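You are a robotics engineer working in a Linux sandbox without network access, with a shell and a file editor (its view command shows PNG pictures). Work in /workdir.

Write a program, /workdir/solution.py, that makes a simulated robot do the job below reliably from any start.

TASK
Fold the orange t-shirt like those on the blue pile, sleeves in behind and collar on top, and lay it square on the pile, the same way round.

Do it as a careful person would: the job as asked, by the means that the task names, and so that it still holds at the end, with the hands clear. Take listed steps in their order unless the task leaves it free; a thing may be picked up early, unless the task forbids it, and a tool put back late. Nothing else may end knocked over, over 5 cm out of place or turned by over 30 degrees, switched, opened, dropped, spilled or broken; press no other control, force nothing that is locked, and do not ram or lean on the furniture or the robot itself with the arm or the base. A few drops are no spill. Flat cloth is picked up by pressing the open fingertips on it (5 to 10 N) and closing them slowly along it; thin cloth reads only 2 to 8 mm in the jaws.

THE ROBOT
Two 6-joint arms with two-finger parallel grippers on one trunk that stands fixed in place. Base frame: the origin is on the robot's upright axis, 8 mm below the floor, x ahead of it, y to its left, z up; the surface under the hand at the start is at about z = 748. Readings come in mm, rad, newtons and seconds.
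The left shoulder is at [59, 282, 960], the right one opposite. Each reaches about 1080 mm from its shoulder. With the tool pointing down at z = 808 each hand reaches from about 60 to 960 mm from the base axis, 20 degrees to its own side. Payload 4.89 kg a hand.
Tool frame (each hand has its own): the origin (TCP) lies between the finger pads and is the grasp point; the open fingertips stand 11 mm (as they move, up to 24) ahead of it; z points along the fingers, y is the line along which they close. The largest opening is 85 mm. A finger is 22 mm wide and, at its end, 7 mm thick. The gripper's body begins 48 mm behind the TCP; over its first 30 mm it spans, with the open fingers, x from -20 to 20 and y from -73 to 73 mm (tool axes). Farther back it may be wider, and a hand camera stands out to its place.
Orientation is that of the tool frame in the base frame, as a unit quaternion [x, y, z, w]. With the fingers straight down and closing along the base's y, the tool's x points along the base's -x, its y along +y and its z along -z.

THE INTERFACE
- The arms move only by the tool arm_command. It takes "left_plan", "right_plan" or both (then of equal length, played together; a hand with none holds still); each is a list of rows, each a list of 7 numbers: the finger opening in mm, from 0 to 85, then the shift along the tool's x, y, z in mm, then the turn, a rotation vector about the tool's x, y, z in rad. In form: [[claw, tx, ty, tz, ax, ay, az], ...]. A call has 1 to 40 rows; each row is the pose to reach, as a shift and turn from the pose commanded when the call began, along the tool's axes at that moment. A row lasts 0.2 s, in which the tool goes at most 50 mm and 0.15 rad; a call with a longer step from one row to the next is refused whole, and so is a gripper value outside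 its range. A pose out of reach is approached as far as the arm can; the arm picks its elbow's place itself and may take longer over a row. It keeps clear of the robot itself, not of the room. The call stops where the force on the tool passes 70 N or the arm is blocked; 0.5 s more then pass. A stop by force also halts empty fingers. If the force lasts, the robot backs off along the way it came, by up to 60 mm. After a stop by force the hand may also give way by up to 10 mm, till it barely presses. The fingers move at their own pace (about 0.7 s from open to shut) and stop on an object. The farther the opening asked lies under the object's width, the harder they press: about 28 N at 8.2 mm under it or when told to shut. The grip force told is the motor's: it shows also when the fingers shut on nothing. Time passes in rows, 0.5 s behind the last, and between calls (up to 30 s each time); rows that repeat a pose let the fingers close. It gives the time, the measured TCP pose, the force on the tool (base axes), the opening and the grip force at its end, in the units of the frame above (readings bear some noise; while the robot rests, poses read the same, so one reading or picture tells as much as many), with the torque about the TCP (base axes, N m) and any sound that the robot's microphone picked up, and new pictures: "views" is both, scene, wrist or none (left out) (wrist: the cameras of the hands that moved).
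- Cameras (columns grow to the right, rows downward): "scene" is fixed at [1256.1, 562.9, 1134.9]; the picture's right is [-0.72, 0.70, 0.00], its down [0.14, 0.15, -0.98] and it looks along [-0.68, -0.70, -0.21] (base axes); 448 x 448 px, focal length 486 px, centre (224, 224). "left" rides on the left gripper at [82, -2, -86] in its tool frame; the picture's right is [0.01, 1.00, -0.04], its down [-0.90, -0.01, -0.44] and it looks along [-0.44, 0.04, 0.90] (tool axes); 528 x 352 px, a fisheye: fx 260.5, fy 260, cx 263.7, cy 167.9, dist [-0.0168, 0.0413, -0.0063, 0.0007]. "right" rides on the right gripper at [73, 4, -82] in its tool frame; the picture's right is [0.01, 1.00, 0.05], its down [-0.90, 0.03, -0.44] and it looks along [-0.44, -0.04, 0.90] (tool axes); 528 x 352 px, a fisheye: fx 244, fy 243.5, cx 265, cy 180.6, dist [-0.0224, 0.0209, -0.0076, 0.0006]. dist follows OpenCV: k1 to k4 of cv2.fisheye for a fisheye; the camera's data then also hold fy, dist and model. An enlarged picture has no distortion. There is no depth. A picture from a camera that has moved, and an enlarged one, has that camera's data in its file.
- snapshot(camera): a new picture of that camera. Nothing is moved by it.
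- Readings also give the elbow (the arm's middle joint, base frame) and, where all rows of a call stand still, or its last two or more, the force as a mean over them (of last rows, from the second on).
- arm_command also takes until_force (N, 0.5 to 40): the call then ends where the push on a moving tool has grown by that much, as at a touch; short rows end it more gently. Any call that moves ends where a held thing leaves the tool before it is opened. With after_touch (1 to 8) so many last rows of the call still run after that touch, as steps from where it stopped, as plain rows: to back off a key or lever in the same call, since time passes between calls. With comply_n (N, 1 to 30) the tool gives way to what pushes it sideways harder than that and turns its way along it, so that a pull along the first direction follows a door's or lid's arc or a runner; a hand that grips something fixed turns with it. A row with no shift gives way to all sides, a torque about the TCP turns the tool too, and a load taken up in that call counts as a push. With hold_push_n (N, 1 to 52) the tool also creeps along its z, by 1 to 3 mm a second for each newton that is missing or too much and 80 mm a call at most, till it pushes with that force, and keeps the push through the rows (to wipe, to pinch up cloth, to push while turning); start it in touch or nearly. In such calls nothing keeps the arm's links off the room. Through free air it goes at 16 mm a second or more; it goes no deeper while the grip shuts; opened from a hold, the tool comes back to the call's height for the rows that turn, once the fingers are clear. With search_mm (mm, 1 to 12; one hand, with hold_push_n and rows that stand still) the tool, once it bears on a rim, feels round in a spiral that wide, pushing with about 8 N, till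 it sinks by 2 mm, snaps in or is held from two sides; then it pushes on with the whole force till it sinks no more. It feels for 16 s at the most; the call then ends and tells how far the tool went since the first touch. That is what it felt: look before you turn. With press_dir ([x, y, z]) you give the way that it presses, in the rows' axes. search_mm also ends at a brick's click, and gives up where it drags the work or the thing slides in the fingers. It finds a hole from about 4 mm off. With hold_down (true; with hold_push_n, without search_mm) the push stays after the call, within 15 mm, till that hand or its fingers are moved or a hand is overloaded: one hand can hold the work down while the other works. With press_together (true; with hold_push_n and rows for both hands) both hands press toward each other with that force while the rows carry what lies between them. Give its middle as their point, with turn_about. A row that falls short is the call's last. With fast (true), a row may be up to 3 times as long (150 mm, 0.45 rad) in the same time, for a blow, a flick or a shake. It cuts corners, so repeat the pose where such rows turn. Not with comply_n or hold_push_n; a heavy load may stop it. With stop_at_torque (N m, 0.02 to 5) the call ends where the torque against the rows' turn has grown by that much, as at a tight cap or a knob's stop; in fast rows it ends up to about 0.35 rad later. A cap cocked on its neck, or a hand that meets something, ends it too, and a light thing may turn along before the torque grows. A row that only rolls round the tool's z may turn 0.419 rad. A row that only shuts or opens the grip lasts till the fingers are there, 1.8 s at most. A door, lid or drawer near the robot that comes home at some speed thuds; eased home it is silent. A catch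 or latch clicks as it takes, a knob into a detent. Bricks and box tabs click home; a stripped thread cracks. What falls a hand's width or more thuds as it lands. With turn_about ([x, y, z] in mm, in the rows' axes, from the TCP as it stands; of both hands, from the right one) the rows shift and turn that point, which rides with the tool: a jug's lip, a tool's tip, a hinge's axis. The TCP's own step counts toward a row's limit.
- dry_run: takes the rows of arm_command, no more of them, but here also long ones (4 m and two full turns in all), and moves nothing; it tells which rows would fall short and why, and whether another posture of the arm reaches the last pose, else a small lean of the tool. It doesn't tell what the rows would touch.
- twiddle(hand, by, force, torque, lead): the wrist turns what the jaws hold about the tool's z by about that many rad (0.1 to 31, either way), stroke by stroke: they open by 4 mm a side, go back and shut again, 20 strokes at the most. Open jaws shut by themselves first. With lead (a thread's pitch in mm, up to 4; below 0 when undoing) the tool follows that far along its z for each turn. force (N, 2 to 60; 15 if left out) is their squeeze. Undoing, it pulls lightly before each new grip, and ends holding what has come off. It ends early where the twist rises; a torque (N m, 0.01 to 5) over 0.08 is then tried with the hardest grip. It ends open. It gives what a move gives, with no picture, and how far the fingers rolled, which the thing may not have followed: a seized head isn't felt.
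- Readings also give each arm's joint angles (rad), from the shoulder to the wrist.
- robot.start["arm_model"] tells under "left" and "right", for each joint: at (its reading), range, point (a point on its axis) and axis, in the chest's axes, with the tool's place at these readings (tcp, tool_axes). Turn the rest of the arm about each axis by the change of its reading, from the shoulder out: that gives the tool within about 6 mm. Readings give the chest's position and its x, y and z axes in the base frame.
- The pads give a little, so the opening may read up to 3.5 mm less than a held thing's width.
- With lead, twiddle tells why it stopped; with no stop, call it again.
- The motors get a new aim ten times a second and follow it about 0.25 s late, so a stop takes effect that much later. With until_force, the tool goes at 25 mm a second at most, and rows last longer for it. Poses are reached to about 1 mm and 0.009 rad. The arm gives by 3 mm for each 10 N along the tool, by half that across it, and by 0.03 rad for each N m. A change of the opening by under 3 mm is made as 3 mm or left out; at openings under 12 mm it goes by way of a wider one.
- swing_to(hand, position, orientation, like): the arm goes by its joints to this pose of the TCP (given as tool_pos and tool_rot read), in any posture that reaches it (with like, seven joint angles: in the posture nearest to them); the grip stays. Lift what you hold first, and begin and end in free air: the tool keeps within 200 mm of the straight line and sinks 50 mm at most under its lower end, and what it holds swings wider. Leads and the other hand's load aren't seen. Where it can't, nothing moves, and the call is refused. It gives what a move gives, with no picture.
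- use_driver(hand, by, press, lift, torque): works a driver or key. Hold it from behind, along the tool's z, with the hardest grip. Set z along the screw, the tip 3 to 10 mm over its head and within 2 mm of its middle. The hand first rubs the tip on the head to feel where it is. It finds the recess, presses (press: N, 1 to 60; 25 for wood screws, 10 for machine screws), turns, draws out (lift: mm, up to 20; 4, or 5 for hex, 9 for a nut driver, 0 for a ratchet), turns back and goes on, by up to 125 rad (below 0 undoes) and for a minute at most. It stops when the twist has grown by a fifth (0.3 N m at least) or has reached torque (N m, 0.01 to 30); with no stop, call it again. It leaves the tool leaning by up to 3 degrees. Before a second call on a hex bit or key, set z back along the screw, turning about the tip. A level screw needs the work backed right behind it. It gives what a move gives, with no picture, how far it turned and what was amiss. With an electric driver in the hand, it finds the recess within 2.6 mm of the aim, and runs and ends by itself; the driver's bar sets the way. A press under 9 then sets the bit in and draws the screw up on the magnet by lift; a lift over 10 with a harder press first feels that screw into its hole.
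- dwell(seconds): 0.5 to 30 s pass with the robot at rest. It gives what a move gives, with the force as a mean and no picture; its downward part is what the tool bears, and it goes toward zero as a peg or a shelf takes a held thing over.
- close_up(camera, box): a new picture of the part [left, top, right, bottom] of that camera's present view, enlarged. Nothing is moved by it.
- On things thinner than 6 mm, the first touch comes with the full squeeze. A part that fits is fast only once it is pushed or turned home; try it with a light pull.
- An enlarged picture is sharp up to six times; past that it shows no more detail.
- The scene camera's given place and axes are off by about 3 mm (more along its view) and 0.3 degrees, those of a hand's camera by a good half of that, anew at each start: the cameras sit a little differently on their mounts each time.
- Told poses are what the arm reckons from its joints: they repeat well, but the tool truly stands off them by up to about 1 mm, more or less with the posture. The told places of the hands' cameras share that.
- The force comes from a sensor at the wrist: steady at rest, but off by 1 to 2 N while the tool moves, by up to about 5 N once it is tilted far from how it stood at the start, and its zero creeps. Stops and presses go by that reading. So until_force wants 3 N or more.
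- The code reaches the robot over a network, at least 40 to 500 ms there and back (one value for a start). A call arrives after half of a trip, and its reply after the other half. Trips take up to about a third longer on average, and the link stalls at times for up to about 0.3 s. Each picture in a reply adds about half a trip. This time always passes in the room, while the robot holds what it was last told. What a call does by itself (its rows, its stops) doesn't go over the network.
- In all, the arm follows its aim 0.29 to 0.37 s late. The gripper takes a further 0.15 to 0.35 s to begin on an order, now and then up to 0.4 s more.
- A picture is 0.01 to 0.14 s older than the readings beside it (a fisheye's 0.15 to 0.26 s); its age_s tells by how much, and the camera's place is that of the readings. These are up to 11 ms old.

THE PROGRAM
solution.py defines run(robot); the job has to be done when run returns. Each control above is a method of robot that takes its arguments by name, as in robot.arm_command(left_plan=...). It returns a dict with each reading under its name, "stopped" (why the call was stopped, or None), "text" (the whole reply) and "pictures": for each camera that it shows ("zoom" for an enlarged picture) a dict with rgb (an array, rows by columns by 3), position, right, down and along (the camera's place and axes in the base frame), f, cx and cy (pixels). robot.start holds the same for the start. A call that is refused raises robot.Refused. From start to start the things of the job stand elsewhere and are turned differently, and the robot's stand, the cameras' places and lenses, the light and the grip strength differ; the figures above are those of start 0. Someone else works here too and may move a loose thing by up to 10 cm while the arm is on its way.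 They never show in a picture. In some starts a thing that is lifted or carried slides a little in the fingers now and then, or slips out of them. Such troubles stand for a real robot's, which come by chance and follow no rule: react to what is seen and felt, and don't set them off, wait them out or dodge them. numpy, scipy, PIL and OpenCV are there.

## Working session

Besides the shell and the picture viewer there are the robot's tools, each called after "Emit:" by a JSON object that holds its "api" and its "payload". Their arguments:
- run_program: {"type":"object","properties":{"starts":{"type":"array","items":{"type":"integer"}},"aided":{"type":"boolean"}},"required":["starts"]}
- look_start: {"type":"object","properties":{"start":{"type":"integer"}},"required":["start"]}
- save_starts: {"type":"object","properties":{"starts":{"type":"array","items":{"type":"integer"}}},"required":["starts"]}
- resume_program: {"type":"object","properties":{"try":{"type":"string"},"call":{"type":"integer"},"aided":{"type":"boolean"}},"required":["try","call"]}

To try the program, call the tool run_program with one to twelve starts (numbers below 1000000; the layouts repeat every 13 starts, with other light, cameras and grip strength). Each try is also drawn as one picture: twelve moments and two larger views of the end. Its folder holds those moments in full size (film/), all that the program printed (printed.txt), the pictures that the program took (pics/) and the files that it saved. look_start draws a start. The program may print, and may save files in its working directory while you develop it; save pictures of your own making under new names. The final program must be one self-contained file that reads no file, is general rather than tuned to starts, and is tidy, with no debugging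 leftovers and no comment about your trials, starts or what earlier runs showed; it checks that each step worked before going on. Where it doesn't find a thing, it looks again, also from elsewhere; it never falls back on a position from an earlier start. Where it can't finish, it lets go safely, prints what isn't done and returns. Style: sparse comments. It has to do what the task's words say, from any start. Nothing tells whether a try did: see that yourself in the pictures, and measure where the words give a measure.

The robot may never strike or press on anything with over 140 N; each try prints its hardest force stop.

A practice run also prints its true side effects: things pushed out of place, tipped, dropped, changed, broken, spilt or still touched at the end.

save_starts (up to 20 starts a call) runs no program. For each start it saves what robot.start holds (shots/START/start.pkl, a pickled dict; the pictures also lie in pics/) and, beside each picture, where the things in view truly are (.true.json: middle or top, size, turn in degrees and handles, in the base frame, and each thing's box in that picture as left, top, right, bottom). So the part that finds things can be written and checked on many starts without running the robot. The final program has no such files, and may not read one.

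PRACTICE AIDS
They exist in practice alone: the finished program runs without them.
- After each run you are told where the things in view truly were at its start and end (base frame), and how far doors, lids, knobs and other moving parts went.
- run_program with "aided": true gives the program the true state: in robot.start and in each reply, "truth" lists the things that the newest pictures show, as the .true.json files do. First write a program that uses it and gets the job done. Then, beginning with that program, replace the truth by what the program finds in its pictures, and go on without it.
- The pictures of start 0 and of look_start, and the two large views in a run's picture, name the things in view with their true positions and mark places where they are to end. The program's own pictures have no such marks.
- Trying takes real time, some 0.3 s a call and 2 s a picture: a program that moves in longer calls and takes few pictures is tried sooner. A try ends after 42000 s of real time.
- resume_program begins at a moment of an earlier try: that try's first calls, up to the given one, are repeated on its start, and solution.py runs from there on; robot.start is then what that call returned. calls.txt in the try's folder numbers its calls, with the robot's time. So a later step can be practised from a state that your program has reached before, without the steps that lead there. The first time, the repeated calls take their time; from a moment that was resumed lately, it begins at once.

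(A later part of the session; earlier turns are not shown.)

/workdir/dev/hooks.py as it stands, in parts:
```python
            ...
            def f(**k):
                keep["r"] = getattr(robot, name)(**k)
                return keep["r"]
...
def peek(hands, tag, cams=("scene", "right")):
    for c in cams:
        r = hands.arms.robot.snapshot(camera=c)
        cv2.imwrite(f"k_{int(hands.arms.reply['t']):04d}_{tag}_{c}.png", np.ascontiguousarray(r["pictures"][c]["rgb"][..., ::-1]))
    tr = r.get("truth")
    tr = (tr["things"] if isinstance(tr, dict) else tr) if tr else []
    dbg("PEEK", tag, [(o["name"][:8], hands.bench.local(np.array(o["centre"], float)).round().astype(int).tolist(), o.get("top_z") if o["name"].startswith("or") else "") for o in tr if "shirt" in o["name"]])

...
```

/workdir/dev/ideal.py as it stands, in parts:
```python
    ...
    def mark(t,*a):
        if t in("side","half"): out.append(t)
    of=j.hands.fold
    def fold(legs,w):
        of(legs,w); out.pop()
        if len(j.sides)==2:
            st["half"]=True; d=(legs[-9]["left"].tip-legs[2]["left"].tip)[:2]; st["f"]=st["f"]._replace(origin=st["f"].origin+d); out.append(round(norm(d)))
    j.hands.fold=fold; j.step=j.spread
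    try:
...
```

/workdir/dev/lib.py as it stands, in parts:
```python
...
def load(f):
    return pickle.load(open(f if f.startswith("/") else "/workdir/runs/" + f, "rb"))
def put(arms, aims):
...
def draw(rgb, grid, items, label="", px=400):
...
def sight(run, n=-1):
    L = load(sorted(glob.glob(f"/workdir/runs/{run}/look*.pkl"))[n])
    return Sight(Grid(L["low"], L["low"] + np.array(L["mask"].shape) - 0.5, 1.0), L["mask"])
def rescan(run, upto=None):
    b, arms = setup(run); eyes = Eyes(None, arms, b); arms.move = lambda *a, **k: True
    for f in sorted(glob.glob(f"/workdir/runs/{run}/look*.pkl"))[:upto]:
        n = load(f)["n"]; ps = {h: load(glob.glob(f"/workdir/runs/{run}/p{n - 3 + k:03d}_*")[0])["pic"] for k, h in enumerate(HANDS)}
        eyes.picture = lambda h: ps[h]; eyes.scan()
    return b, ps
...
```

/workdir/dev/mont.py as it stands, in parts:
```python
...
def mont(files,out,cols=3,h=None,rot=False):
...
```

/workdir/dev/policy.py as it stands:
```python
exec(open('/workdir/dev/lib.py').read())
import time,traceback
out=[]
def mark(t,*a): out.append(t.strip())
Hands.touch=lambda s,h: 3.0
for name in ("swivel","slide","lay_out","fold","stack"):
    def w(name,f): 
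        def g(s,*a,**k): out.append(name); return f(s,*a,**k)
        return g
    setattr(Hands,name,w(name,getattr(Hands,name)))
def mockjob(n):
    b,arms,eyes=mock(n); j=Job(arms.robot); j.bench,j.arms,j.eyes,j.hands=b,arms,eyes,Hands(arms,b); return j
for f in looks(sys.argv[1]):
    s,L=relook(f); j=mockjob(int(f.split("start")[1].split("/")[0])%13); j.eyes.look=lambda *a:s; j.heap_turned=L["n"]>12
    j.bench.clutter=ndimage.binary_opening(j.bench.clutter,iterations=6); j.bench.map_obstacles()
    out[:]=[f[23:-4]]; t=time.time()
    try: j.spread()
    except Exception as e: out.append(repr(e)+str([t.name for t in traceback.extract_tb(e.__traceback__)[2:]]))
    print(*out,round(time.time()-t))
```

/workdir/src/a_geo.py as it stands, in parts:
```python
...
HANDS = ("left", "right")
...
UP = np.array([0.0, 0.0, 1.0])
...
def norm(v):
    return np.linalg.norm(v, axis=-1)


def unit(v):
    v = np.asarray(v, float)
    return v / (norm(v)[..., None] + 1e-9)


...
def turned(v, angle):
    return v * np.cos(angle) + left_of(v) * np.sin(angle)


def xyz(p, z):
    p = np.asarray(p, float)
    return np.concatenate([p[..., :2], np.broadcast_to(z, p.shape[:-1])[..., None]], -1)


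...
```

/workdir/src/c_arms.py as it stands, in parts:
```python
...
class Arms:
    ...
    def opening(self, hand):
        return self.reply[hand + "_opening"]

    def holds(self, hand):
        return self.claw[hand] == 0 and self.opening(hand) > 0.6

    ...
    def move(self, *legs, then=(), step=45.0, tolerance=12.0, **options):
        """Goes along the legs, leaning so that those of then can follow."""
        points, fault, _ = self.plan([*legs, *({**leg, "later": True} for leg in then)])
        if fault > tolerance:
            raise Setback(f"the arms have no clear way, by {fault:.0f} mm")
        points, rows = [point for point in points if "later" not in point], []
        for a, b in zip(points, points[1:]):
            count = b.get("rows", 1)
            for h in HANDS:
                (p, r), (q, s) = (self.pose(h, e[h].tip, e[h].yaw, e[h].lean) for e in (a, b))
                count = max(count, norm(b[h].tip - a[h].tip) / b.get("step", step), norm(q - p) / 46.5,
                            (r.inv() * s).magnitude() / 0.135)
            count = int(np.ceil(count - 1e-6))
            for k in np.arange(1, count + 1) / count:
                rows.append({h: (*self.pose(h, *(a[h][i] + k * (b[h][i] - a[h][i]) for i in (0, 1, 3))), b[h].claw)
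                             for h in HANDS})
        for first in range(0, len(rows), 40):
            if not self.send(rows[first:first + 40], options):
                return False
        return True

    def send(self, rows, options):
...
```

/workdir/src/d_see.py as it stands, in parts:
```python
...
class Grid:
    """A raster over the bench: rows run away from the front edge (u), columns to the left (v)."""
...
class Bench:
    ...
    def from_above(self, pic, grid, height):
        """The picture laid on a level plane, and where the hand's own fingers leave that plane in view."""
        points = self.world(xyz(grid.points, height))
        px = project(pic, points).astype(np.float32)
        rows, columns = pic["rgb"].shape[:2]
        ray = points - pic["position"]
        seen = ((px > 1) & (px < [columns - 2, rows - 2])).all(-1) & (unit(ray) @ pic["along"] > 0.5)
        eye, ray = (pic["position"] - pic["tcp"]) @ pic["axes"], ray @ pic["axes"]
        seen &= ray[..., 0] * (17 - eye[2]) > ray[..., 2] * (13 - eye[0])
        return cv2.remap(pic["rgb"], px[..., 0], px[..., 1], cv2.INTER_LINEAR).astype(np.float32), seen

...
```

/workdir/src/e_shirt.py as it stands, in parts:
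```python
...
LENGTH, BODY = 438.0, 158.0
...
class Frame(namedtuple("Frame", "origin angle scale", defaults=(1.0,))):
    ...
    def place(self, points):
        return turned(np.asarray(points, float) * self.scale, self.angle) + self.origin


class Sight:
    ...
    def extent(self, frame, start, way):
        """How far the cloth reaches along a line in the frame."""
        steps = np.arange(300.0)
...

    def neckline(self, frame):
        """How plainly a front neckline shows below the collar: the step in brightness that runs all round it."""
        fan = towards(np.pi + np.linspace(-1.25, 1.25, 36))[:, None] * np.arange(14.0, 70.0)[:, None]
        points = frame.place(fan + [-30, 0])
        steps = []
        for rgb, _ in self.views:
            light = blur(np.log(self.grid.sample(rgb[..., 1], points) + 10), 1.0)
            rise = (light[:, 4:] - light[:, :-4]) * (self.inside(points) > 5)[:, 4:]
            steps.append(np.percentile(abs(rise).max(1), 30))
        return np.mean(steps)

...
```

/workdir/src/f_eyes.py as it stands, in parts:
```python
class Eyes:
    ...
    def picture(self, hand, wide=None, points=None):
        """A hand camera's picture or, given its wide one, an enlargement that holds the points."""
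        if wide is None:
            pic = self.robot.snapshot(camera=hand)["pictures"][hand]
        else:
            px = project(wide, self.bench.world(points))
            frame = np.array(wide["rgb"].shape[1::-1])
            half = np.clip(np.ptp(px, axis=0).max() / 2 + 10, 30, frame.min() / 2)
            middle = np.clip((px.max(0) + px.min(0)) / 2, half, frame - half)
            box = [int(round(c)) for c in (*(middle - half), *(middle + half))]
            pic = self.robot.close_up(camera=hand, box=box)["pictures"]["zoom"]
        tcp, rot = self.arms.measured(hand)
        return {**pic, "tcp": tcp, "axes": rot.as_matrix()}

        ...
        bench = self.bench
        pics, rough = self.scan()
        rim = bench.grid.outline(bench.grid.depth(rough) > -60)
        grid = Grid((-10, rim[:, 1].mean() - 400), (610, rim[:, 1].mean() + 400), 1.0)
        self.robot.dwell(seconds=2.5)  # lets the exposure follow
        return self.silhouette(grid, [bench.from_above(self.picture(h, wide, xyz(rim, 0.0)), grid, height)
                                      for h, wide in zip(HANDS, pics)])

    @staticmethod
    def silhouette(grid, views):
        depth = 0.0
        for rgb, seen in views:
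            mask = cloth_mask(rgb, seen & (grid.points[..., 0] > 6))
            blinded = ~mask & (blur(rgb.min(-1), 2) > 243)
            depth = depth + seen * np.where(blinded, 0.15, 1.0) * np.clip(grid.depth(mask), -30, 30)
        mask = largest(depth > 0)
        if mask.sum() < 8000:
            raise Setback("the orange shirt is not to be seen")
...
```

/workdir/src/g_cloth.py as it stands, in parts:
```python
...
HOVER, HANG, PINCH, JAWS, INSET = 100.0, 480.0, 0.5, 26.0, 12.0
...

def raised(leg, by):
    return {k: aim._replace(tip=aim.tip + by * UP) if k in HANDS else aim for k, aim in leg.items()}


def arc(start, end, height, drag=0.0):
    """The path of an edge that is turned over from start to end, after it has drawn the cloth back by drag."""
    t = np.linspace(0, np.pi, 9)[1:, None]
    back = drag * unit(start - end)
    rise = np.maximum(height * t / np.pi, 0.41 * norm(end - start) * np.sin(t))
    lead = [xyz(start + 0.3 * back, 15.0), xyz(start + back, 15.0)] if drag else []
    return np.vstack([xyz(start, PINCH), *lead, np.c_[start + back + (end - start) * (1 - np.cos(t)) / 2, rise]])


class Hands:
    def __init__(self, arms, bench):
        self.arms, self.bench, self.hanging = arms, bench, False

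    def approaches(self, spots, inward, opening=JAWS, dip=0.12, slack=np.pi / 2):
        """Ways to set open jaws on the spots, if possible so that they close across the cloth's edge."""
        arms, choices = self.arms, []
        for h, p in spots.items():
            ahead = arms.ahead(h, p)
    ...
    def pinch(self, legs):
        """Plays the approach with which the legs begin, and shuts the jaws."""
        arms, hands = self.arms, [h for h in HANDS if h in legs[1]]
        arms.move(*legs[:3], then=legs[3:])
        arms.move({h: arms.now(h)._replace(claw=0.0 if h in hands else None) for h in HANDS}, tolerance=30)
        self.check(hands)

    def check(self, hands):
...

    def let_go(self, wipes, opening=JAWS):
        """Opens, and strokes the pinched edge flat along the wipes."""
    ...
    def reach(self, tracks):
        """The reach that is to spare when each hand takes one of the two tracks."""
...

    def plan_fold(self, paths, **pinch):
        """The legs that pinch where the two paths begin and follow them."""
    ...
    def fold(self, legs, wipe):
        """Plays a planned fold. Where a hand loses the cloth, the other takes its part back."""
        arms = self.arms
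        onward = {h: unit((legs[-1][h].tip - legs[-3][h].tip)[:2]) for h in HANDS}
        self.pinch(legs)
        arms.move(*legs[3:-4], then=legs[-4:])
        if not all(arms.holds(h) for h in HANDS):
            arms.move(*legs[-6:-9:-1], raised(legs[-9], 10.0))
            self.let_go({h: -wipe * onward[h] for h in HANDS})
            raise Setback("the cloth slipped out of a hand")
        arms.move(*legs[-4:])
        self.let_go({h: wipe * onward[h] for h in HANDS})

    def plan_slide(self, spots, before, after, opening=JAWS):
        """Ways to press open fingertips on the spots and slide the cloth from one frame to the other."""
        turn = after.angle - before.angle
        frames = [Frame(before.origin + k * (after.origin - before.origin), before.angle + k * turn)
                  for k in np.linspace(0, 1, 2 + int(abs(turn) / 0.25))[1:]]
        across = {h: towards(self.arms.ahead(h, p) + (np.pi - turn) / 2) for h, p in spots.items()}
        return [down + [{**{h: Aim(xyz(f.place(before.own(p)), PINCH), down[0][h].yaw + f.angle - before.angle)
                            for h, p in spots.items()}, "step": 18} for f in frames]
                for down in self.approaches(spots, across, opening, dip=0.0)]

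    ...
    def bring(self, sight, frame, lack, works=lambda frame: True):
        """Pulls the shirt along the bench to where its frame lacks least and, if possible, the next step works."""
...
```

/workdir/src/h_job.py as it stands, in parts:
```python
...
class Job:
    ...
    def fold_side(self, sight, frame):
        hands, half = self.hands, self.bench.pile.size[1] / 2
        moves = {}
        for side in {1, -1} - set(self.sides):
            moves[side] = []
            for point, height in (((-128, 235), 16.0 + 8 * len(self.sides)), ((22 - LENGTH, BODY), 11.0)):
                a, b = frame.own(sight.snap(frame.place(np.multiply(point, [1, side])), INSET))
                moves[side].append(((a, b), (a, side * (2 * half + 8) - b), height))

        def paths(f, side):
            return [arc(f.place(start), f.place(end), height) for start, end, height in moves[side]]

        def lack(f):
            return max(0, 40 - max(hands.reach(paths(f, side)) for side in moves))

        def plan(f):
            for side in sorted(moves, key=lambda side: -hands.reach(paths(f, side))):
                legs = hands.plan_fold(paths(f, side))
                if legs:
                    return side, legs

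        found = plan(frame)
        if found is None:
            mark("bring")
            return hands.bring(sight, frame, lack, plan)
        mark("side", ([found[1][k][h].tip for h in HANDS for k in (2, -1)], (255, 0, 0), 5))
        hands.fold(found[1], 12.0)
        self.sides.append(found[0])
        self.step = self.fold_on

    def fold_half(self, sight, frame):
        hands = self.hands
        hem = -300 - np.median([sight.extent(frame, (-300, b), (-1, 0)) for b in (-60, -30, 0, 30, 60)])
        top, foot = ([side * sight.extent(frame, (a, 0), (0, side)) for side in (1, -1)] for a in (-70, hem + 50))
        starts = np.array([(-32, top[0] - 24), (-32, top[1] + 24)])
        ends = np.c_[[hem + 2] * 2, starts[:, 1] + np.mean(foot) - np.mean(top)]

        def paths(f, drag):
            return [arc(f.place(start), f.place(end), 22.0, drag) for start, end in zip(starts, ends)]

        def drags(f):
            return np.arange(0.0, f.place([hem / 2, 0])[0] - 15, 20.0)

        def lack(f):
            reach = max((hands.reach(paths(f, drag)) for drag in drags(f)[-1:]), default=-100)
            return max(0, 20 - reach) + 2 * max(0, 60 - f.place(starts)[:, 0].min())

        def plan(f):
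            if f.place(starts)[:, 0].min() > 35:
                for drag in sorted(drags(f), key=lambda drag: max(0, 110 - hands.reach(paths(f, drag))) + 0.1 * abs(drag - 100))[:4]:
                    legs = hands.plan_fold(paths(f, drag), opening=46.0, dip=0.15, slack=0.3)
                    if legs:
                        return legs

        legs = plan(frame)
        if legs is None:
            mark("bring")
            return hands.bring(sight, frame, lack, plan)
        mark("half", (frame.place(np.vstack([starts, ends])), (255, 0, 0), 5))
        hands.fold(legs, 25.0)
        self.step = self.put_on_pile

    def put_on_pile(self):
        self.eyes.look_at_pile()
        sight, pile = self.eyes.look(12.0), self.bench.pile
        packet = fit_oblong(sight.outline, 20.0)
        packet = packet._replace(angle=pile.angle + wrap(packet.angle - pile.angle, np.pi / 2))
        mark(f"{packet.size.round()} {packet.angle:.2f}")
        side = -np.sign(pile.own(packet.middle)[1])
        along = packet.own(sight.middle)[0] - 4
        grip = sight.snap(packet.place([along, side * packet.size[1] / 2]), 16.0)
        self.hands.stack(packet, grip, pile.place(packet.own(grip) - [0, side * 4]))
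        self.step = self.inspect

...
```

```bash
cd /workdir && python3 - <<'E'
s=open('src/g_cloth.py').read()
a=s.index("def arc("); b=s.index("class Hands")
s=s[:a]+'''def arc(start, end, height, drag=0.0):
    """The path of an edge that is turned over from start to end; in rising it draws the cloth back by drag."""
    t = np.pi * np.array([[0.31 if drag else 0.25], [0.38], [0.5], [0.62], [0.75], [0.88], [1.0]])
    span, back = end - start, drag * unit(start - end)
    bow = np.c_[start + back + span * (1 - np.cos(t)) / 2, np.maximum(height * t / np.pi, 0.41 * norm(span) * np.sin(t))]
    return np.vstack([xyz(start, PINCH), xyz(start + 0.04 * span + 0.3 * back, 0.15 * norm(span)), bow])


'''+s[b:]
a=s.index("    def fold("); b=s.index("    def plan_slide")
s=s[:a]+'''    def fold(self, legs, wipe, drift=lambda: np.zeros(2)):
        """Plays a planned fold, following the drift of the cloth below. False if it had to be taken back."""
        arms = self.arms
        onward = {h: unit((legs[-1][h].tip - legs[-3][h].tip)[:2]) for h in HANDS}
        if not self.pinch(legs):
            self.let_go({h: 0 * onward[h] for h in HANDS})
            return False
        arms.move(*legs[3:7], then=legs[7:])
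        if not all(arms.holds(h) for h in HANDS):
            arms.move(legs[4], legs[3], raised(legs[2], 10.0))
            self.let_go({h: -wipe * onward[h] for h in HANDS})
            return False
        shift = drift()
        if shift @ onward["left"] > 5 and arms.plan([shifted(leg, shift) for leg in legs[7:]])[1] > 3:
            arms.move(shifted(legs[4], -(shift @ onward["left"] + 5) * onward["left"]), legs[6], then=legs[7:])
            shift = drift()
        arms.move(*(shifted(leg, k * shift) for k, leg in zip((0.5, 0.9, 1, 1), legs[7:])), tolerance=30)
        self.let_go({h: wipe * onward[h] for h in HANDS})
        return True

'''+s[b:]
s=s.replace('''def raised(leg, by):
    return {k: aim._replace(tip=aim.tip + by * UP) if k in HANDS else aim for k, aim in leg.items()}
''','''def shifted(leg, by, up=0.0):
    return {k: aim._replace(tip=aim.tip + xyz(by, up)) if k in HANDS else aim for k, aim in leg.items()}


def raised(leg, by):
    return shifted(leg, np.zeros(2), by)
''')
s=s.replace('''and shuts the jaws."""''','''and shuts the jaws. False if one is empty."""''').replace('''for h in HANDS}, tolerance=30)
        self.check(hands)
''','''for h in HANDS}, tolerance=30)
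        return all(arms.holds(h) for h in hands)
''').replace('''        self.pinch(legs)
        self.hanging = True
''','''        self.pinch(legs)
        self.check(HANDS)
        self.hanging = True
''').replace('''        self.pinch(legs)
        arms.move(*legs[3:-5]''','''        self.pinch(legs)
        self.check([hand])
        arms.move(*legs[3:-5]''')
open('src/g_cloth.py','w').write(s)

s=open('src/d_see.py').read()
s=s.replace('''        seen &= ray[..., 0] * (17 - eye[2]) > ray[..., 2] * (13 - eye[0])
''','''        _, y, z = np.moveaxis(eye + ray * (13 - eye[0]) / np.minimum(ray[..., :1], -1e-3), -1, 0)
        seen &= (z > 27 - pic["opening"] / 9) | (abs(y) > pic["opening"] / 2 + 20 + np.maximum(-5 - z, 0))
''')
open('src/d_see.py','w').write(s)
s=open('src/f_eyes.py').read()
s=s.replace('''"axes": rot.as_matrix()}''','''"axes": rot.as_matrix(), "opening": self.arms.opening(hand)}''')
s=s.replace('''    @staticmethod
    def silhouette''','''    def glance(self, middle):
        """What the cameras see of the cloth round that place from where the hands are at work."""
        grid = Grid(middle - 190, middle + 190, 1.0)
        return self.silhouette(grid, [self.bench.from_above(self.picture(h), grid, 6.0) for h in HANDS])

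    @staticmethod
    def silhouette''')
open('src/f_eyes.py','w').write(s)

s=open('src/h_job.py').read()
a=s.index("    def fold_half"); b=s.index("    def put_on_pile")
s=s[:a]+'''    def fold_half(self, sight, frame):
        hands, hem = self.hands, sight.hem(frame)
        starts = np.array([(-32, side * (sight.extent(frame, (-70, 0), (0, side)) - 24)) for side in (1, -1)])
        ends = starts - starts.mean(0) + hem + [15, 0]

        def paths(f, drag):
            return [arc(f.place(start), f.place(end), 22.0, drag) for start, end in zip(starts, ends)]

        def drags(f):
            """The pulls that bring the hem within reach, best first; the fold should stay on the bench."""
            crease = f.place(hem + [200, 0])[0]
            return sorted(np.arange(0.0, crease + 40, 15.0), key=lambda drag: max(0, 45 - hands.reach(paths(f, drag)))
                          + 0.3 * abs(crease - drag - 90))

        def lack(f):
            return max(0, 20 - hands.reach(paths(f, drags(f)[0]))) + 2 * max(0, 55 - f.place(starts)[:, 0].min())

        def plan(f):
            for drag in drags(f)[:4] if f.place(starts)[:, 0].min() > 33 else ():
                legs = hands.plan_fold(paths(f, drag), opening=46.0, dip=0.15, slack=0.3)
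                if legs:
                    return legs, f._replace(origin=f.place([drag, 0]))

        def drift():
            off = self.eyes.glance(drawn.place(hem)).hem(drawn) - hem
            mark(f"drift {off.round()}"); peek(hands, "top", ("scene", "left", "right"))
            return turned(off, drawn.angle) * (abs(off) < [70, 35]).all()

        found = plan(frame)
        if found is None:
            mark("bring")
            return hands.bring(sight, frame, lack, plan)
        mark("half", (frame.place(np.vstack([starts, ends])), (255, 0, 0), 5))
        legs, drawn = found
        self.step = self.put_on_pile
        if not hands.fold(legs, 25.0, drift):
            self.step = self.fold_on

'''+s[b:]
s=s.replace('''        hands.fold(found[1], 12.0)
        self.sides.append(found[0])
        self.step = self.fold_on
''','''        self.sides.append(found[0])
        self.step = self.fold_on
        if not hands.fold(found[1], 12.0):
            self.sides.pop()
            self.step = self.fold_on if self.sides else self.spread
''')
open('src/h_job.py','w').write(s)
s=open('src/e_shirt.py').read()
s=s.replace('''    def neckline(self''','''    def hem(self, frame):
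        """The middle of the hem's edge, in the frame."""
        a = 90 - LENGTH - np.median([self.extent(frame, (90 - LENGTH, b), (-1, 0)) for b in range(-60, 61, 20)])
        left, right = (np.median([self.extent(frame, (a + k, 0), (0, side)) for k in (30, 45, 60)]) for side in (1, -1))
        return np.array([a, (left - right) / 2])

    def neckline(self''')
open('src/e_shirt.py','w').write(s)
s=open('dev/lib.py').read()
s=s.replace('''    return pickle.load(open(f if f.startswith("/") else "/workdir/runs/" + f, "rb"))''','''    d = pickle.load(open(f if f.startswith("/") else "/workdir/runs/" + f, "rb"))
    if isinstance(d, dict) and "pic" in d: d["pic"].setdefault("opening", 85.0)
    return d''')
open('dev/lib.py','w').write(s)
s=open('dev/ideal.py').read()
s=s.replace("def fold(legs,w):","def fold(legs,w,dr=None):").replace('''d=(legs[-9]["left"].tip-legs[2]["left"].tip)[:2];''','''d=(legs[-1]["left"].tip-legs[2]["left"].tip)[:2]; d=d-391*unit(d);''').replace("    j.hands.fold=fold","        return True\n    j.hands.fold=fold")
open('dev/ideal.py','w').write(s)
E
python3 dev/ideal.py; cat > /tmp/c.py <<'E'
exec(open('/workdir/dev/lib.py').read())
b,ps=rescan("031_start0"); 
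ims=[]
for p in ps.values():
    rgb,seen=b.from_above(p,Grid((-200,-900),(1100,900),3.),0.); ims.append(draw(rgb*(0.4+0.6*seen[...,None]),b.grid,[],"",500))
mont(ims,'/workdir/pics/m.png',2)
E
python3 /tmp/c.py
```

```text
0 52.0 [-19. 119.]-0 side [-25. -31.]-0 side 147 [-137.   93.]10 half 165 stack 9
1 20.0 side [-16. -48.]0 side 142 [-152.  245.]-24 [-159.  350.]-31 half 105 stack 23
2 54.0 side side 286 [-130.  329.]-12 [-198.  297.]-12 half 105 stack 4
3 38.0 side [ -7. 123.]-4 side 288 [-51. -93.]-4 half 165 stack 7
4 48.0 side [-16. -20.]0 side 144 [-77. 168.]0 half 180 stack 20
5 14.0 side side 146 [ -89. -165.]23 half 165 stack 3
6 14.0 side side 291 [-106.  216.]0 half 165 stack 4
7 4.0 side [-14. 117.]-5 side 288 [ -79. -136.]-5 half 165 stack 5
8 58.0 side [-12. 175.]7 side 290 [-123.  -91.]7 half 180 stack 36
9 46.0 side [-16. -22.]0 side 285 [-132.  318.]-24 [-121.  308.]-43 half 105 stack 5
10 74.0 side [-10. -98.]8 side 145 [-138.  108.]8 half 165 stack 7
11 14.0 side side 146 [-24. 191.]0 half 165 stack 12
12 14.0 side [-7. 99.]-4 side 145 [-154.  -57.]7 half 150 stack 6
```

```bash
cd /workdir && ls && wc -l src/* dev/* && cat mk.sh lg.sh
```

```text
dev
lg.sh
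mk.sh
pics
runs
shots
solution.py
src
start0
    65 src/a_geo.py
    51 src/b_kin.py
   190 src/c_arms.py
   187 src/d_see.py
   143 src/e_shirt.py
   170 src/f_eyes.py
   267 src/g_cloth.py
   197 src/h_job.py
   172 dev/base.py
    15 dev/cal.py
    31 dev/e1.py
    23 dev/e10.py
    95 dev/e2.py
     6 dev/e3.py
     8 dev/e4.py
    16 dev/e5.py
    19 dev/e6.py
    11 dev/e7.py
     9 dev/e8.py
    29 dev/e9.py
   103 dev/hooks.py
    29 dev/ideal.py
    84 dev/lib.py
    30 dev/looks.py
    28 dev/maps.py
    15 dev/mont.py
    19 dev/policy.py
    14 dev/show.py
     8 dev/t1.py
    25 dev/t2.py
    17 dev/t3.py
    20 dev/t4.py
    21 dev/t5.py
    29 dev/t6.py
    24 dev/t7.py
    29 dev/t8.py
    31 dev/top.py
   127 dev/x.py
  2357 total
#!/bin/bash
# usage: mk.sh dev/tX.py  -> solution.py with dev hooks
cd /workdir
cat src/*.py dev/hooks.py "$@" > solution.py
echo -e "\nrun = guarded(run)" >> solution.py
python3 -m py_compile solution.py && rm -rf __pycache__ && wc -l solution.py
#!/bin/bash
# lg.sh run [n]  : non-motion log lines, then the last n motion lines
grep -v "^   t=" /workdir/runs/$1/log.txt | grep -v "^  File\|^    \|^Traceback\|^BENCH\|^$" | sed 's/np.float64//g; s/\.0\b//g' | cut -c1-220
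grep "^   t=" /workdir/runs/$1/log.txt | tail -${2:-0} | sed 's/\.0\b//g; s/, /,/g' | cut -c1-220
```

```bash
cd /workdir && cat src/h_job.py && cat dev/hooks.py && cat dev/ideal.py
```

```text
# ---------------------------------------------------------------- the job

class Job:
    """Each step begins with a fresh look. The shirt is folded face down, with its collar toward the robot."""

    def __init__(self, robot):
        self.bench = Bench()
        self.arms = Arms(robot, self.bench)
        self.eyes = Eyes(robot, self.arms, self.bench)
        self.hands = Hands(self.arms, self.bench)
        self.step, self.sides, self.heap_turned = self.survey, [], False

    def survey(self):
        self.eyes.find_bench()
        self.step = self.spread

    def spread(self):
        sight = self.eyes.look()
        frame = sight.fit(PATTERN)
        known = sight.match(frame) > 0.3
        collar = known and sight.match(frame, SHOULDERS) > 0.55
        face_up = collar and sight.neckline(frame) > 0.17
        flat = collar and sight.match(frame) > 0.55 and sight.inside(frame.place(TRUNK)).min() > 0
        askew = wrap(np.pi - frame.angle)
        mark(f"m={sight.match(frame):.2f} h={sight.match(frame, HEM):.2f} s={sight.match(frame, SHOULDERS):.2f} n={sight.neckline(frame):.2f} t={sight.inside(frame.place(TRUNK)).min():.0f}\n", (frame.place(PATTERN), (0, 255, 0), 1))
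        if face_up and abs(frame.angle) > 0.8:
            self.hands.swivel(sight, -frame.angle)
        elif flat and not face_up and abs(askew) < 0.5:
            self.sides = []
            self.fold_side(sight, frame)
        elif flat and not face_up and abs(askew) < 1.5:
            self.hands.swivel(sight, askew)
        elif known and sight.match(frame, HEM) > 0.5 and abs(frame.angle) < 1.9:
            self.shake_out(sight, frame, [(-LENGTH, BODY), (-LENGTH, -BODY)], 1)
        elif collar and abs(askew) < 1.5:
            self.shake_out(sight, frame, [(-42, 125), (-42, -125)], -1)
        else:
            self.open_heap(sight)

    def open_heap(self, sight):
        arms, hands, tips = self.arms, self.hands, sight.tips()
        frame = Frame(sight.middle, 0.0)
        if norm(tips[0] - tips[1]) < 330 and not self.heap_turned:
            after = Frame(np.array([140.0, self.bench.lane]), wrap(np.pi / 2 - bearing(tips[0] - tips[1])))
            legs = arms.easiest([way for h in HANDS for way in hands.plan_slide({h: sight.middle}, frame, after, 85.0)])
            self.heap_turned = True
            if legs:
                return hands.slide(legs, 50.0)
        self.shake_out(sight, frame, frame.own(tips), 0)

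    def shake_out(self, sight, frame, points, inward):
        """Hangs the shirt up by two points of the frame and lays it out again.

        Inward is 1 at the hem, -1 at the shoulders and 0 where the points are just the ends of a bundle.
        """
        hands = self.hands
        points = np.array(points, float)
        grips = frame.own(np.array([sight.snap(p, INSET) for p in frame.place(points)]))
        mark(f"hold {inward}", (frame.place(grips), (255, 0, 0), 5))

        def overhang(f):
            return max(0.0, 14 - f.place(points)[:, 0].min())

        def plan(f):
            pair = f.place(grips)
            pair = dict(zip(HANDS, pair[np.argsort(-self.bench.world(xyz(pair, 0.0))[:, 1] - pair[:, 1])]))
            if not overhang(f) and all(self.arms.spare(h, p) > 0 for h, p in pair.items()):
                middle = f.place(frame.own(sight.middle))
                return hands.plan_hold(pair, {h: inward * towards(f.angle) if inward else unit(middle - p)
                                              for h, p in pair.items()})

        legs = plan(frame)
        if legs is None:
            return hands.bring(sight, frame, lambda f: max(0, 50 - hands.reach(f.place(grips)))
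                               + 2 * max(0, 45 - f.place(points)[:, 0].min()), plan)
        widest = {1: 2 * (BODY - INSET) + 6, -1: 260.0, 0: 500.0}[inward]
        hands.lay_out(hands.hold_up(legs, widest), 435.0 if inward else 450.0)
        self.heap_turned = False

    def refit(self, sight):
        """The frame of the partly folded shirt; a fold that has gone wrong sends the job back to spreading."""
        half = self.bench.pile.size[1] / 2
        limits = [side * (half if side in self.sides else 300) for side in (-1, 1)]
        pattern = resample(np.c_[PATTERN[:, 0], PATTERN[:, 1]][(PATTERN[:, 1] >= limits[0]) & (PATTERN[:, 1] <= limits[1])], 3.0)
        frame = sight.fit(pattern)
        kept = (pattern[:, 1] > limits[0] + 8) & (pattern[:, 1] < limits[1] - 8) | (len(self.sides) == 2)
        frame = sight.align(frame, pattern[kept], normals(pattern)[kept])
        edges = np.array([[sight.extent(frame, (a, 0), (0, side)) for a in np.linspace(-70, -410, 9)] for side in self.sides])
        mark(f"{edges[:, ::2].round().astype(int).tolist()}\n".replace(" ", ""), (frame.place(pattern), (0, 255, 0), 1))
        return frame

    def fold_on(self):
        sight = self.eyes.look(8.0)
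        (self.fold_side if len(self.sides) < 2 else self.fold_half)(sight, self.refit(sight))

    def fold_side(self, sight, frame):
        hands, half = self.hands, self.bench.pile.size[1] / 2
        moves = {}
        for side in {1, -1} - set(self.sides):
            moves[side] = []
            for point, height in (((-128, 235), 16.0 + 8 * len(self.sides)), ((22 - LENGTH, BODY), 11.0)):
                a, b = frame.own(sight.snap(frame.place(np.multiply(point, [1, side])), INSET))
                moves[side].append(((a, b), (a, side * (2 * half + 8) - b), height))

        def paths(f, side):
            return [arc(f.place(start), f.place(end), height) for start, end, height in moves[side]]

        def lack(f):
            return max(0, 40 - max(hands.reach(paths(f, side)) for side in moves))

        def plan(f):
            for side in sorted(moves, key=lambda side: -hands.reach(paths(f, side))):
                legs = hands.plan_fold(paths(f, side))
                if legs:
                    return side, legs

        found = plan(frame)
        if found is None:
            mark("bring")
            return hands.bring(sight, frame, lack, plan)
        mark("side", ([found[1][k][h].tip for h in HANDS for k in (2, -1)], (255, 0, 0), 5))
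        self.sides.append(found[0])
        self.step = self.fold_on
        if not hands.fold(found[1], 12.0):
            self.sides.pop()
            self.step = self.fold_on if self.sides else self.spread

    def fold_half(self, sight, frame):
        hands, hem = self.hands, sight.hem(frame)
        starts = np.array([(-32, side * (sight.extent(frame, (-70, 0), (0, side)) - 24)) for side in (1, -1)])
        ends = starts - starts.mean(0) + hem + [15, 0]

        def paths(f, drag):
            return [arc(f.place(start), f.place(end), 22.0, drag) for start, end in zip(starts, ends)]

        def drags(f):
            """The pulls that bring the hem within reach, best first; the fold should stay on the bench."""
            crease = f.place(hem + [200, 0])[0]
            return sorted(np.arange(0.0, crease + 40, 15.0), key=lambda drag: max(0, 45 - hands.reach(paths(f, drag)))
                          + 0.3 * abs(crease - drag - 90))

        def lack(f):
            return max(0, 20 - hands.reach(paths(f, drags(f)[0]))) + 2 * max(0, 55 - f.place(starts)[:, 0].min())

        def plan(f):
            for drag in drags(f)[:4] if f.place(starts)[:, 0].min() > 33 else ():
                legs = hands.plan_fold(paths(f, drag), opening=46.0, dip=0.15, slack=0.3)
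                if legs:
                    return legs, f._replace(origin=f.place([drag, 0]))

        def drift():
            off = self.eyes.glance(drawn.place(hem)).hem(drawn) - hem
            mark(f"drift {off.round()}"); peek(hands, "top", ("scene", "left", "right"))
            return turned(off, drawn.angle) * (abs(off) < [70, 35]).all()

        found = plan(frame)
        if found is None:
            mark("bring")
            return hands.bring(sight, frame, lack, plan)
        mark("half", (frame.place(np.vstack([starts, ends])), (255, 0, 0), 5))
        legs, drawn = found
        self.step = self.put_on_pile
        if not hands.fold(legs, 25.0, drift):
            self.step = self.fold_on

    def put_on_pile(self):
        self.eyes.look_at_pile()
        sight, pile = self.eyes.look(12.0), self.bench.pile
        packet = fit_oblong(sight.outline, 20.0)
        packet = packet._replace(angle=pile.angle + wrap(packet.angle - pile.angle, np.pi / 2))
        mark(f"{packet.size.round()} {packet.angle:.2f}")
        side = -np.sign(pile.own(packet.middle)[1])
        along = packet.own(sight.middle)[0] - 4
        grip = sight.snap(packet.place([along, side * packet.size[1] / 2]), 16.0)
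        self.hands.stack(packet, grip, pile.place(packet.own(grip) - [0, side * 4]))
        self.step = self.inspect

    def inspect(self):
        grid, rgb, seen = self.eyes.view_pile(12.0)
        sight = self.eyes.silhouette(grid, [(rgb, seen)])
        final(self, sight)
        self.step = None


def run(robot):
    job, setbacks = Job(robot), 0
    for _ in range(40):
        try:
            job.step()
        except (Setback, robot.Refused) as trouble:
            print(f"Setback: {trouble}")
            setbacks += 1
            job.hands.put_down()
        if job.step is None or setbacks > 3:
            break


# ---- dev hooks
import pickle, time
_T0 = time.time()
_N = [0]; _L = [0]
_pic = Eyes.picture
def _picture(self, hand, wide=None, points=None):
    keep = {}
    class R:
        def __getattr__(s, name):
            def f(**k):
                keep["r"] = getattr(robot, name)(**k)
                return keep["r"]
            return f
    robot, self.robot = self.robot, R()
    try:
        pic = _pic(self, hand, wide, points)
    finally:
        self.robot = robot
    _N[0] += 1
    tr = keep["r"].get("truth")
    tr = (tr["things"] if isinstance(tr, dict) else tr) if tr else []
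    self.truth = next((o for o in tr if o["name"].startswith("orange")), getattr(self, "truth", None))
    pickle.dump({"pic": pic, "truth": tr, "origin": self.bench.origin, "angle": self.bench.angle}, open(f"p{_N[0]:03d}_{hand}{'' if wide is None else '_z'}.pkl", "wb"))
    return pic
Eyes.picture = _picture
_LOG = open("log.txt", "w")
def dbg(*a):
    print(*a, file=_LOG, flush=True)
_send = Arms.send
def _send2(self, rows, options):
    try:
        return _send(self, rows, options)
    except Setback as e:
        dbg("   SETBACK", str(e)[:120], [l[:160] for l in self.reply["text"].split("\n") if "out of reach" in l])
        raise
    finally:
        r = self.reply
        dbg(f"   t={r['t']} real={time.time()-_T0:.0f} n={len(rows)}", *[f"{h[0]}: {self.now(h).tip.round(1).tolist()} y={self.now(h).yaw:.2f} ln={self.now(h).lean.round(2).tolist()} e={norm(self.sent[h][0]-self.measured(h)[0]):.1f} F={r[h+'_ft_force']} o={r[h+'_opening']}" for h in HANDS],
            [l[:100] for l in r["text"].split("\n") if "sound" in l or "heard" in l] or "")
Arms.send = _send2
def save_img(name, im):
    cv2.imwrite(name + ".png", np.ascontiguousarray(np.clip(im, 0, 255).astype(np.uint8)[::-1, ::-1, ::-1]))
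def save_map(eyes, name="map"):
    b = eyes.bench
    pics, shirt = eyes.scan()
    im = np.mean([b.from_above(p, b.grid, 0.0)[0] * (0.5 + 0.5 * b.from_above(p, b.grid, 0.0)[1][..., None]) for p in pics], 0)
    for m, c in ((shirt, (255, 0, 255)), (b.clutter, (255, 0, 0)), (b.pile.inside(b.grid.points) > 0, (255, 255, 0)), (b.grid.points[..., 0] > 0, (0, 255, 0)), (norm(b.grid.points - b.pile.place([90, 0])) < 12, (255, 255, 0))):
        im[m & ~ndimage.binary_erosion(m)] = c
    save_img(name, im)
def guarded(f):
    def run(robot):
        import traceback
        try:
            f(robot)
        except Exception as e:
            dbg(traceback.format_exc())
            tb = traceback.extract_tb(e.__traceback__)
            print("EXC", type(e).__name__, str(e)[:100], [f"{t.name}:{t.lineno}" for t in tb[1:]])
    return run
_look = Eyes.look
def _look2(self, *a):
    s = _look(self, *a); _L[0] = _N[0]
    tr = getattr(self, "truth", None)
    t = self.bench.local(np.array(tr["own_corners"] + [tr["neck"]], float)) if tr else None
    pickle.dump({"low": s.grid.low, "mask": s.mask, "n": _N[0], "truth": t, "open": tr and tr["lies_open"], "t": self.arms.reply["t"], "clutter": self.bench.clutter, "lane": self.bench.lane, "top": tr and tr["top_z"] - self.bench.origin[2]}, open(f"look{_N[0]:03d}.pkl", "wb"))
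    dbg("LOOK", _N[0], "area", s.area, "open", tr and tr["lies_open"], "top", tr and round(tr["top_z"] - self.bench.origin[2]), "lane", self.bench.lane, None if t is None else t.round().astype(int).tolist())
    return s
Eyes.look = _look2
def save_bench(eyes):
    bench = eyes.bench
    pickle.dump(dict(origin=bench.origin, angle=bench.angle, end=bench.end, clutter=bench.clutter, pile=tuple(bench.pile), posts={h: tuple(a) for h, a in eyes.posts.items()}), open("bench.pkl", "wb"))
    dbg("BENCH", bench.origin.round(1), bench.angle, bench.pile)
def restore(eyes, run):
    d = pickle.load(open(f"/workdir/runs/{run}/bench.pkl", "rb")); b = eyes.bench
    b.origin, b.angle, b.end, b.clutter, b.pile = d["origin"], d["angle"], d["end"], d["clutter"], Oblong(*d["pile"])
    eyes.posts = {h: Aim(*a) for h, a in d["posts"].items()}
    b.map_obstacles(); save_bench(eyes)
def peek(hands, tag, cams=("scene", "right")):
    for c in cams:
        r = hands.arms.robot.snapshot(camera=c)
        cv2.imwrite(f"k_{int(hands.arms.reply['t']):04d}_{tag}_{c}.png", np.ascontiguousarray(r["pictures"][c]["rgb"][..., ::-1]))
    tr = r.get("truth")
    tr = (tr["things"] if isinstance(tr, dict) else tr) if tr else []
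    dbg("PEEK", tag, [(o["name"][:8], hands.bench.local(np.array(o["centre"], float)).round().astype(int).tolist(), o.get("top_z") if o["name"].startswith("or") else "") for o in tr if "shirt" in o["name"]])

def mark(text, *items):
    dbg("MARK", text.strip())
    f = f"mark{_L[0]:03d}.pkl"
    import os
    old = pickle.load(open(f, "rb")) if os.path.exists(f) else ([], "")
    pickle.dump((old[0] + [(np.array(p), c, r) for p, c, r in items], old[1] + text + ("" if text.endswith("\n") else " ")), open(f, "wb"))
def final(job, sight):
    pile = job.bench.pile; p = pile.own(sight.outline); ob = fit_oblong(sight.outline, 0)
    im = sight.views[0][0].copy(); m = pile.inside(sight.grid.points) > 0; im[m & ~ndimage.binary_erosion(m)] = (0, 255, 255)
    save_img("final", im[100:-100, 100:-100]); peek(job.hands, "end", ("scene", job.eyes.pile_hand()))
    t = f"FINAL far/left {(p.max(0) - pile.size / 2).round()} near/right {(-p.min(0) - pile.size / 2).round()} size {ob.size.round()} turn {np.degrees(wrap(ob.angle - pile.angle)):.0f}"
    dbg(t); print(t)
_survey = Job.survey
def _survey2(self):
    _survey(self); save_bench(self.eyes)
Job.survey = _survey2
import sys; sys.argv=['','none']
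exec(open('/workdir/dev/policy.py').read())
# whole fold sequence on ideal silhouettes
for n in range(13):
    j=mockjob(n); j.bench.clutter=ndimage.binary_opening(j.bench.clutter,iterations=6); j.bench.map_obstacles(); st={"f":Frame(np.array([15.,j.bench.lane]),np.pi),"half":False}; out[:]=[n,j.bench.lane]; t=time.time()
    def look(*a):
        put(j.arms,j.eyes.posts); j.arms.claw=dict.fromkeys(HANDS,85.)
        lim=[s*(92 if s in j.sides else 300) for s in (-1,1)]; P=PATTERN[(PATTERN[:,1]>=lim[0])&(PATTERN[:,1]<=lim[1])]
        if st["half"]: P=np.c_[np.minimum(-460-P[:,0],-230),P[:,1]]
        s=synth(st["f"].place(P)); s.neckline=lambda f:0; return s
    j.eyes.look=look; j.eyes.look_at_pile=lambda:None
    def slide(legs,*a):
        h=[h for h in HANDS if h in legs[1]][0]; p,q=legs[2][h],legs[-1][h]; f=st["f"]; st["f"]=Frame(q.tip[:2]+turned(f.origin-p.tip[:2],q.yaw-p.yaw),f.angle+q.yaw-p.yaw); out.append(f"{st['f'].origin.round()}{np.degrees(wrap(st['f'].angle-np.pi)):.0f}")
    j.hands.slide=slide
    def mark(t,*a):
        if t in("side","half"): out.append(t)
    of=j.hands.fold
    def fold(legs,w,dr=None):
        of(legs,w); out.pop()
        if len(j.sides)==2:
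            st["half"]=True; d=(legs[-1]["left"].tip-legs[2]["left"].tip)[:2]; d=d-391*unit(d); st["f"]=st["f"]._replace(origin=st["f"].origin+d); out.append(round(norm(d)))
        return True
    j.hands.fold=fold; j.step=j.spread
    try:
        for k in range(10):
            j.step()
            if j.step==j.inspect: break
    except Exception as e: out.append(repr(e)+str([t.name for t in traceback.extract_tb(e.__traceback__)[1:]]))
    print(*out,round(time.time()-t))
```

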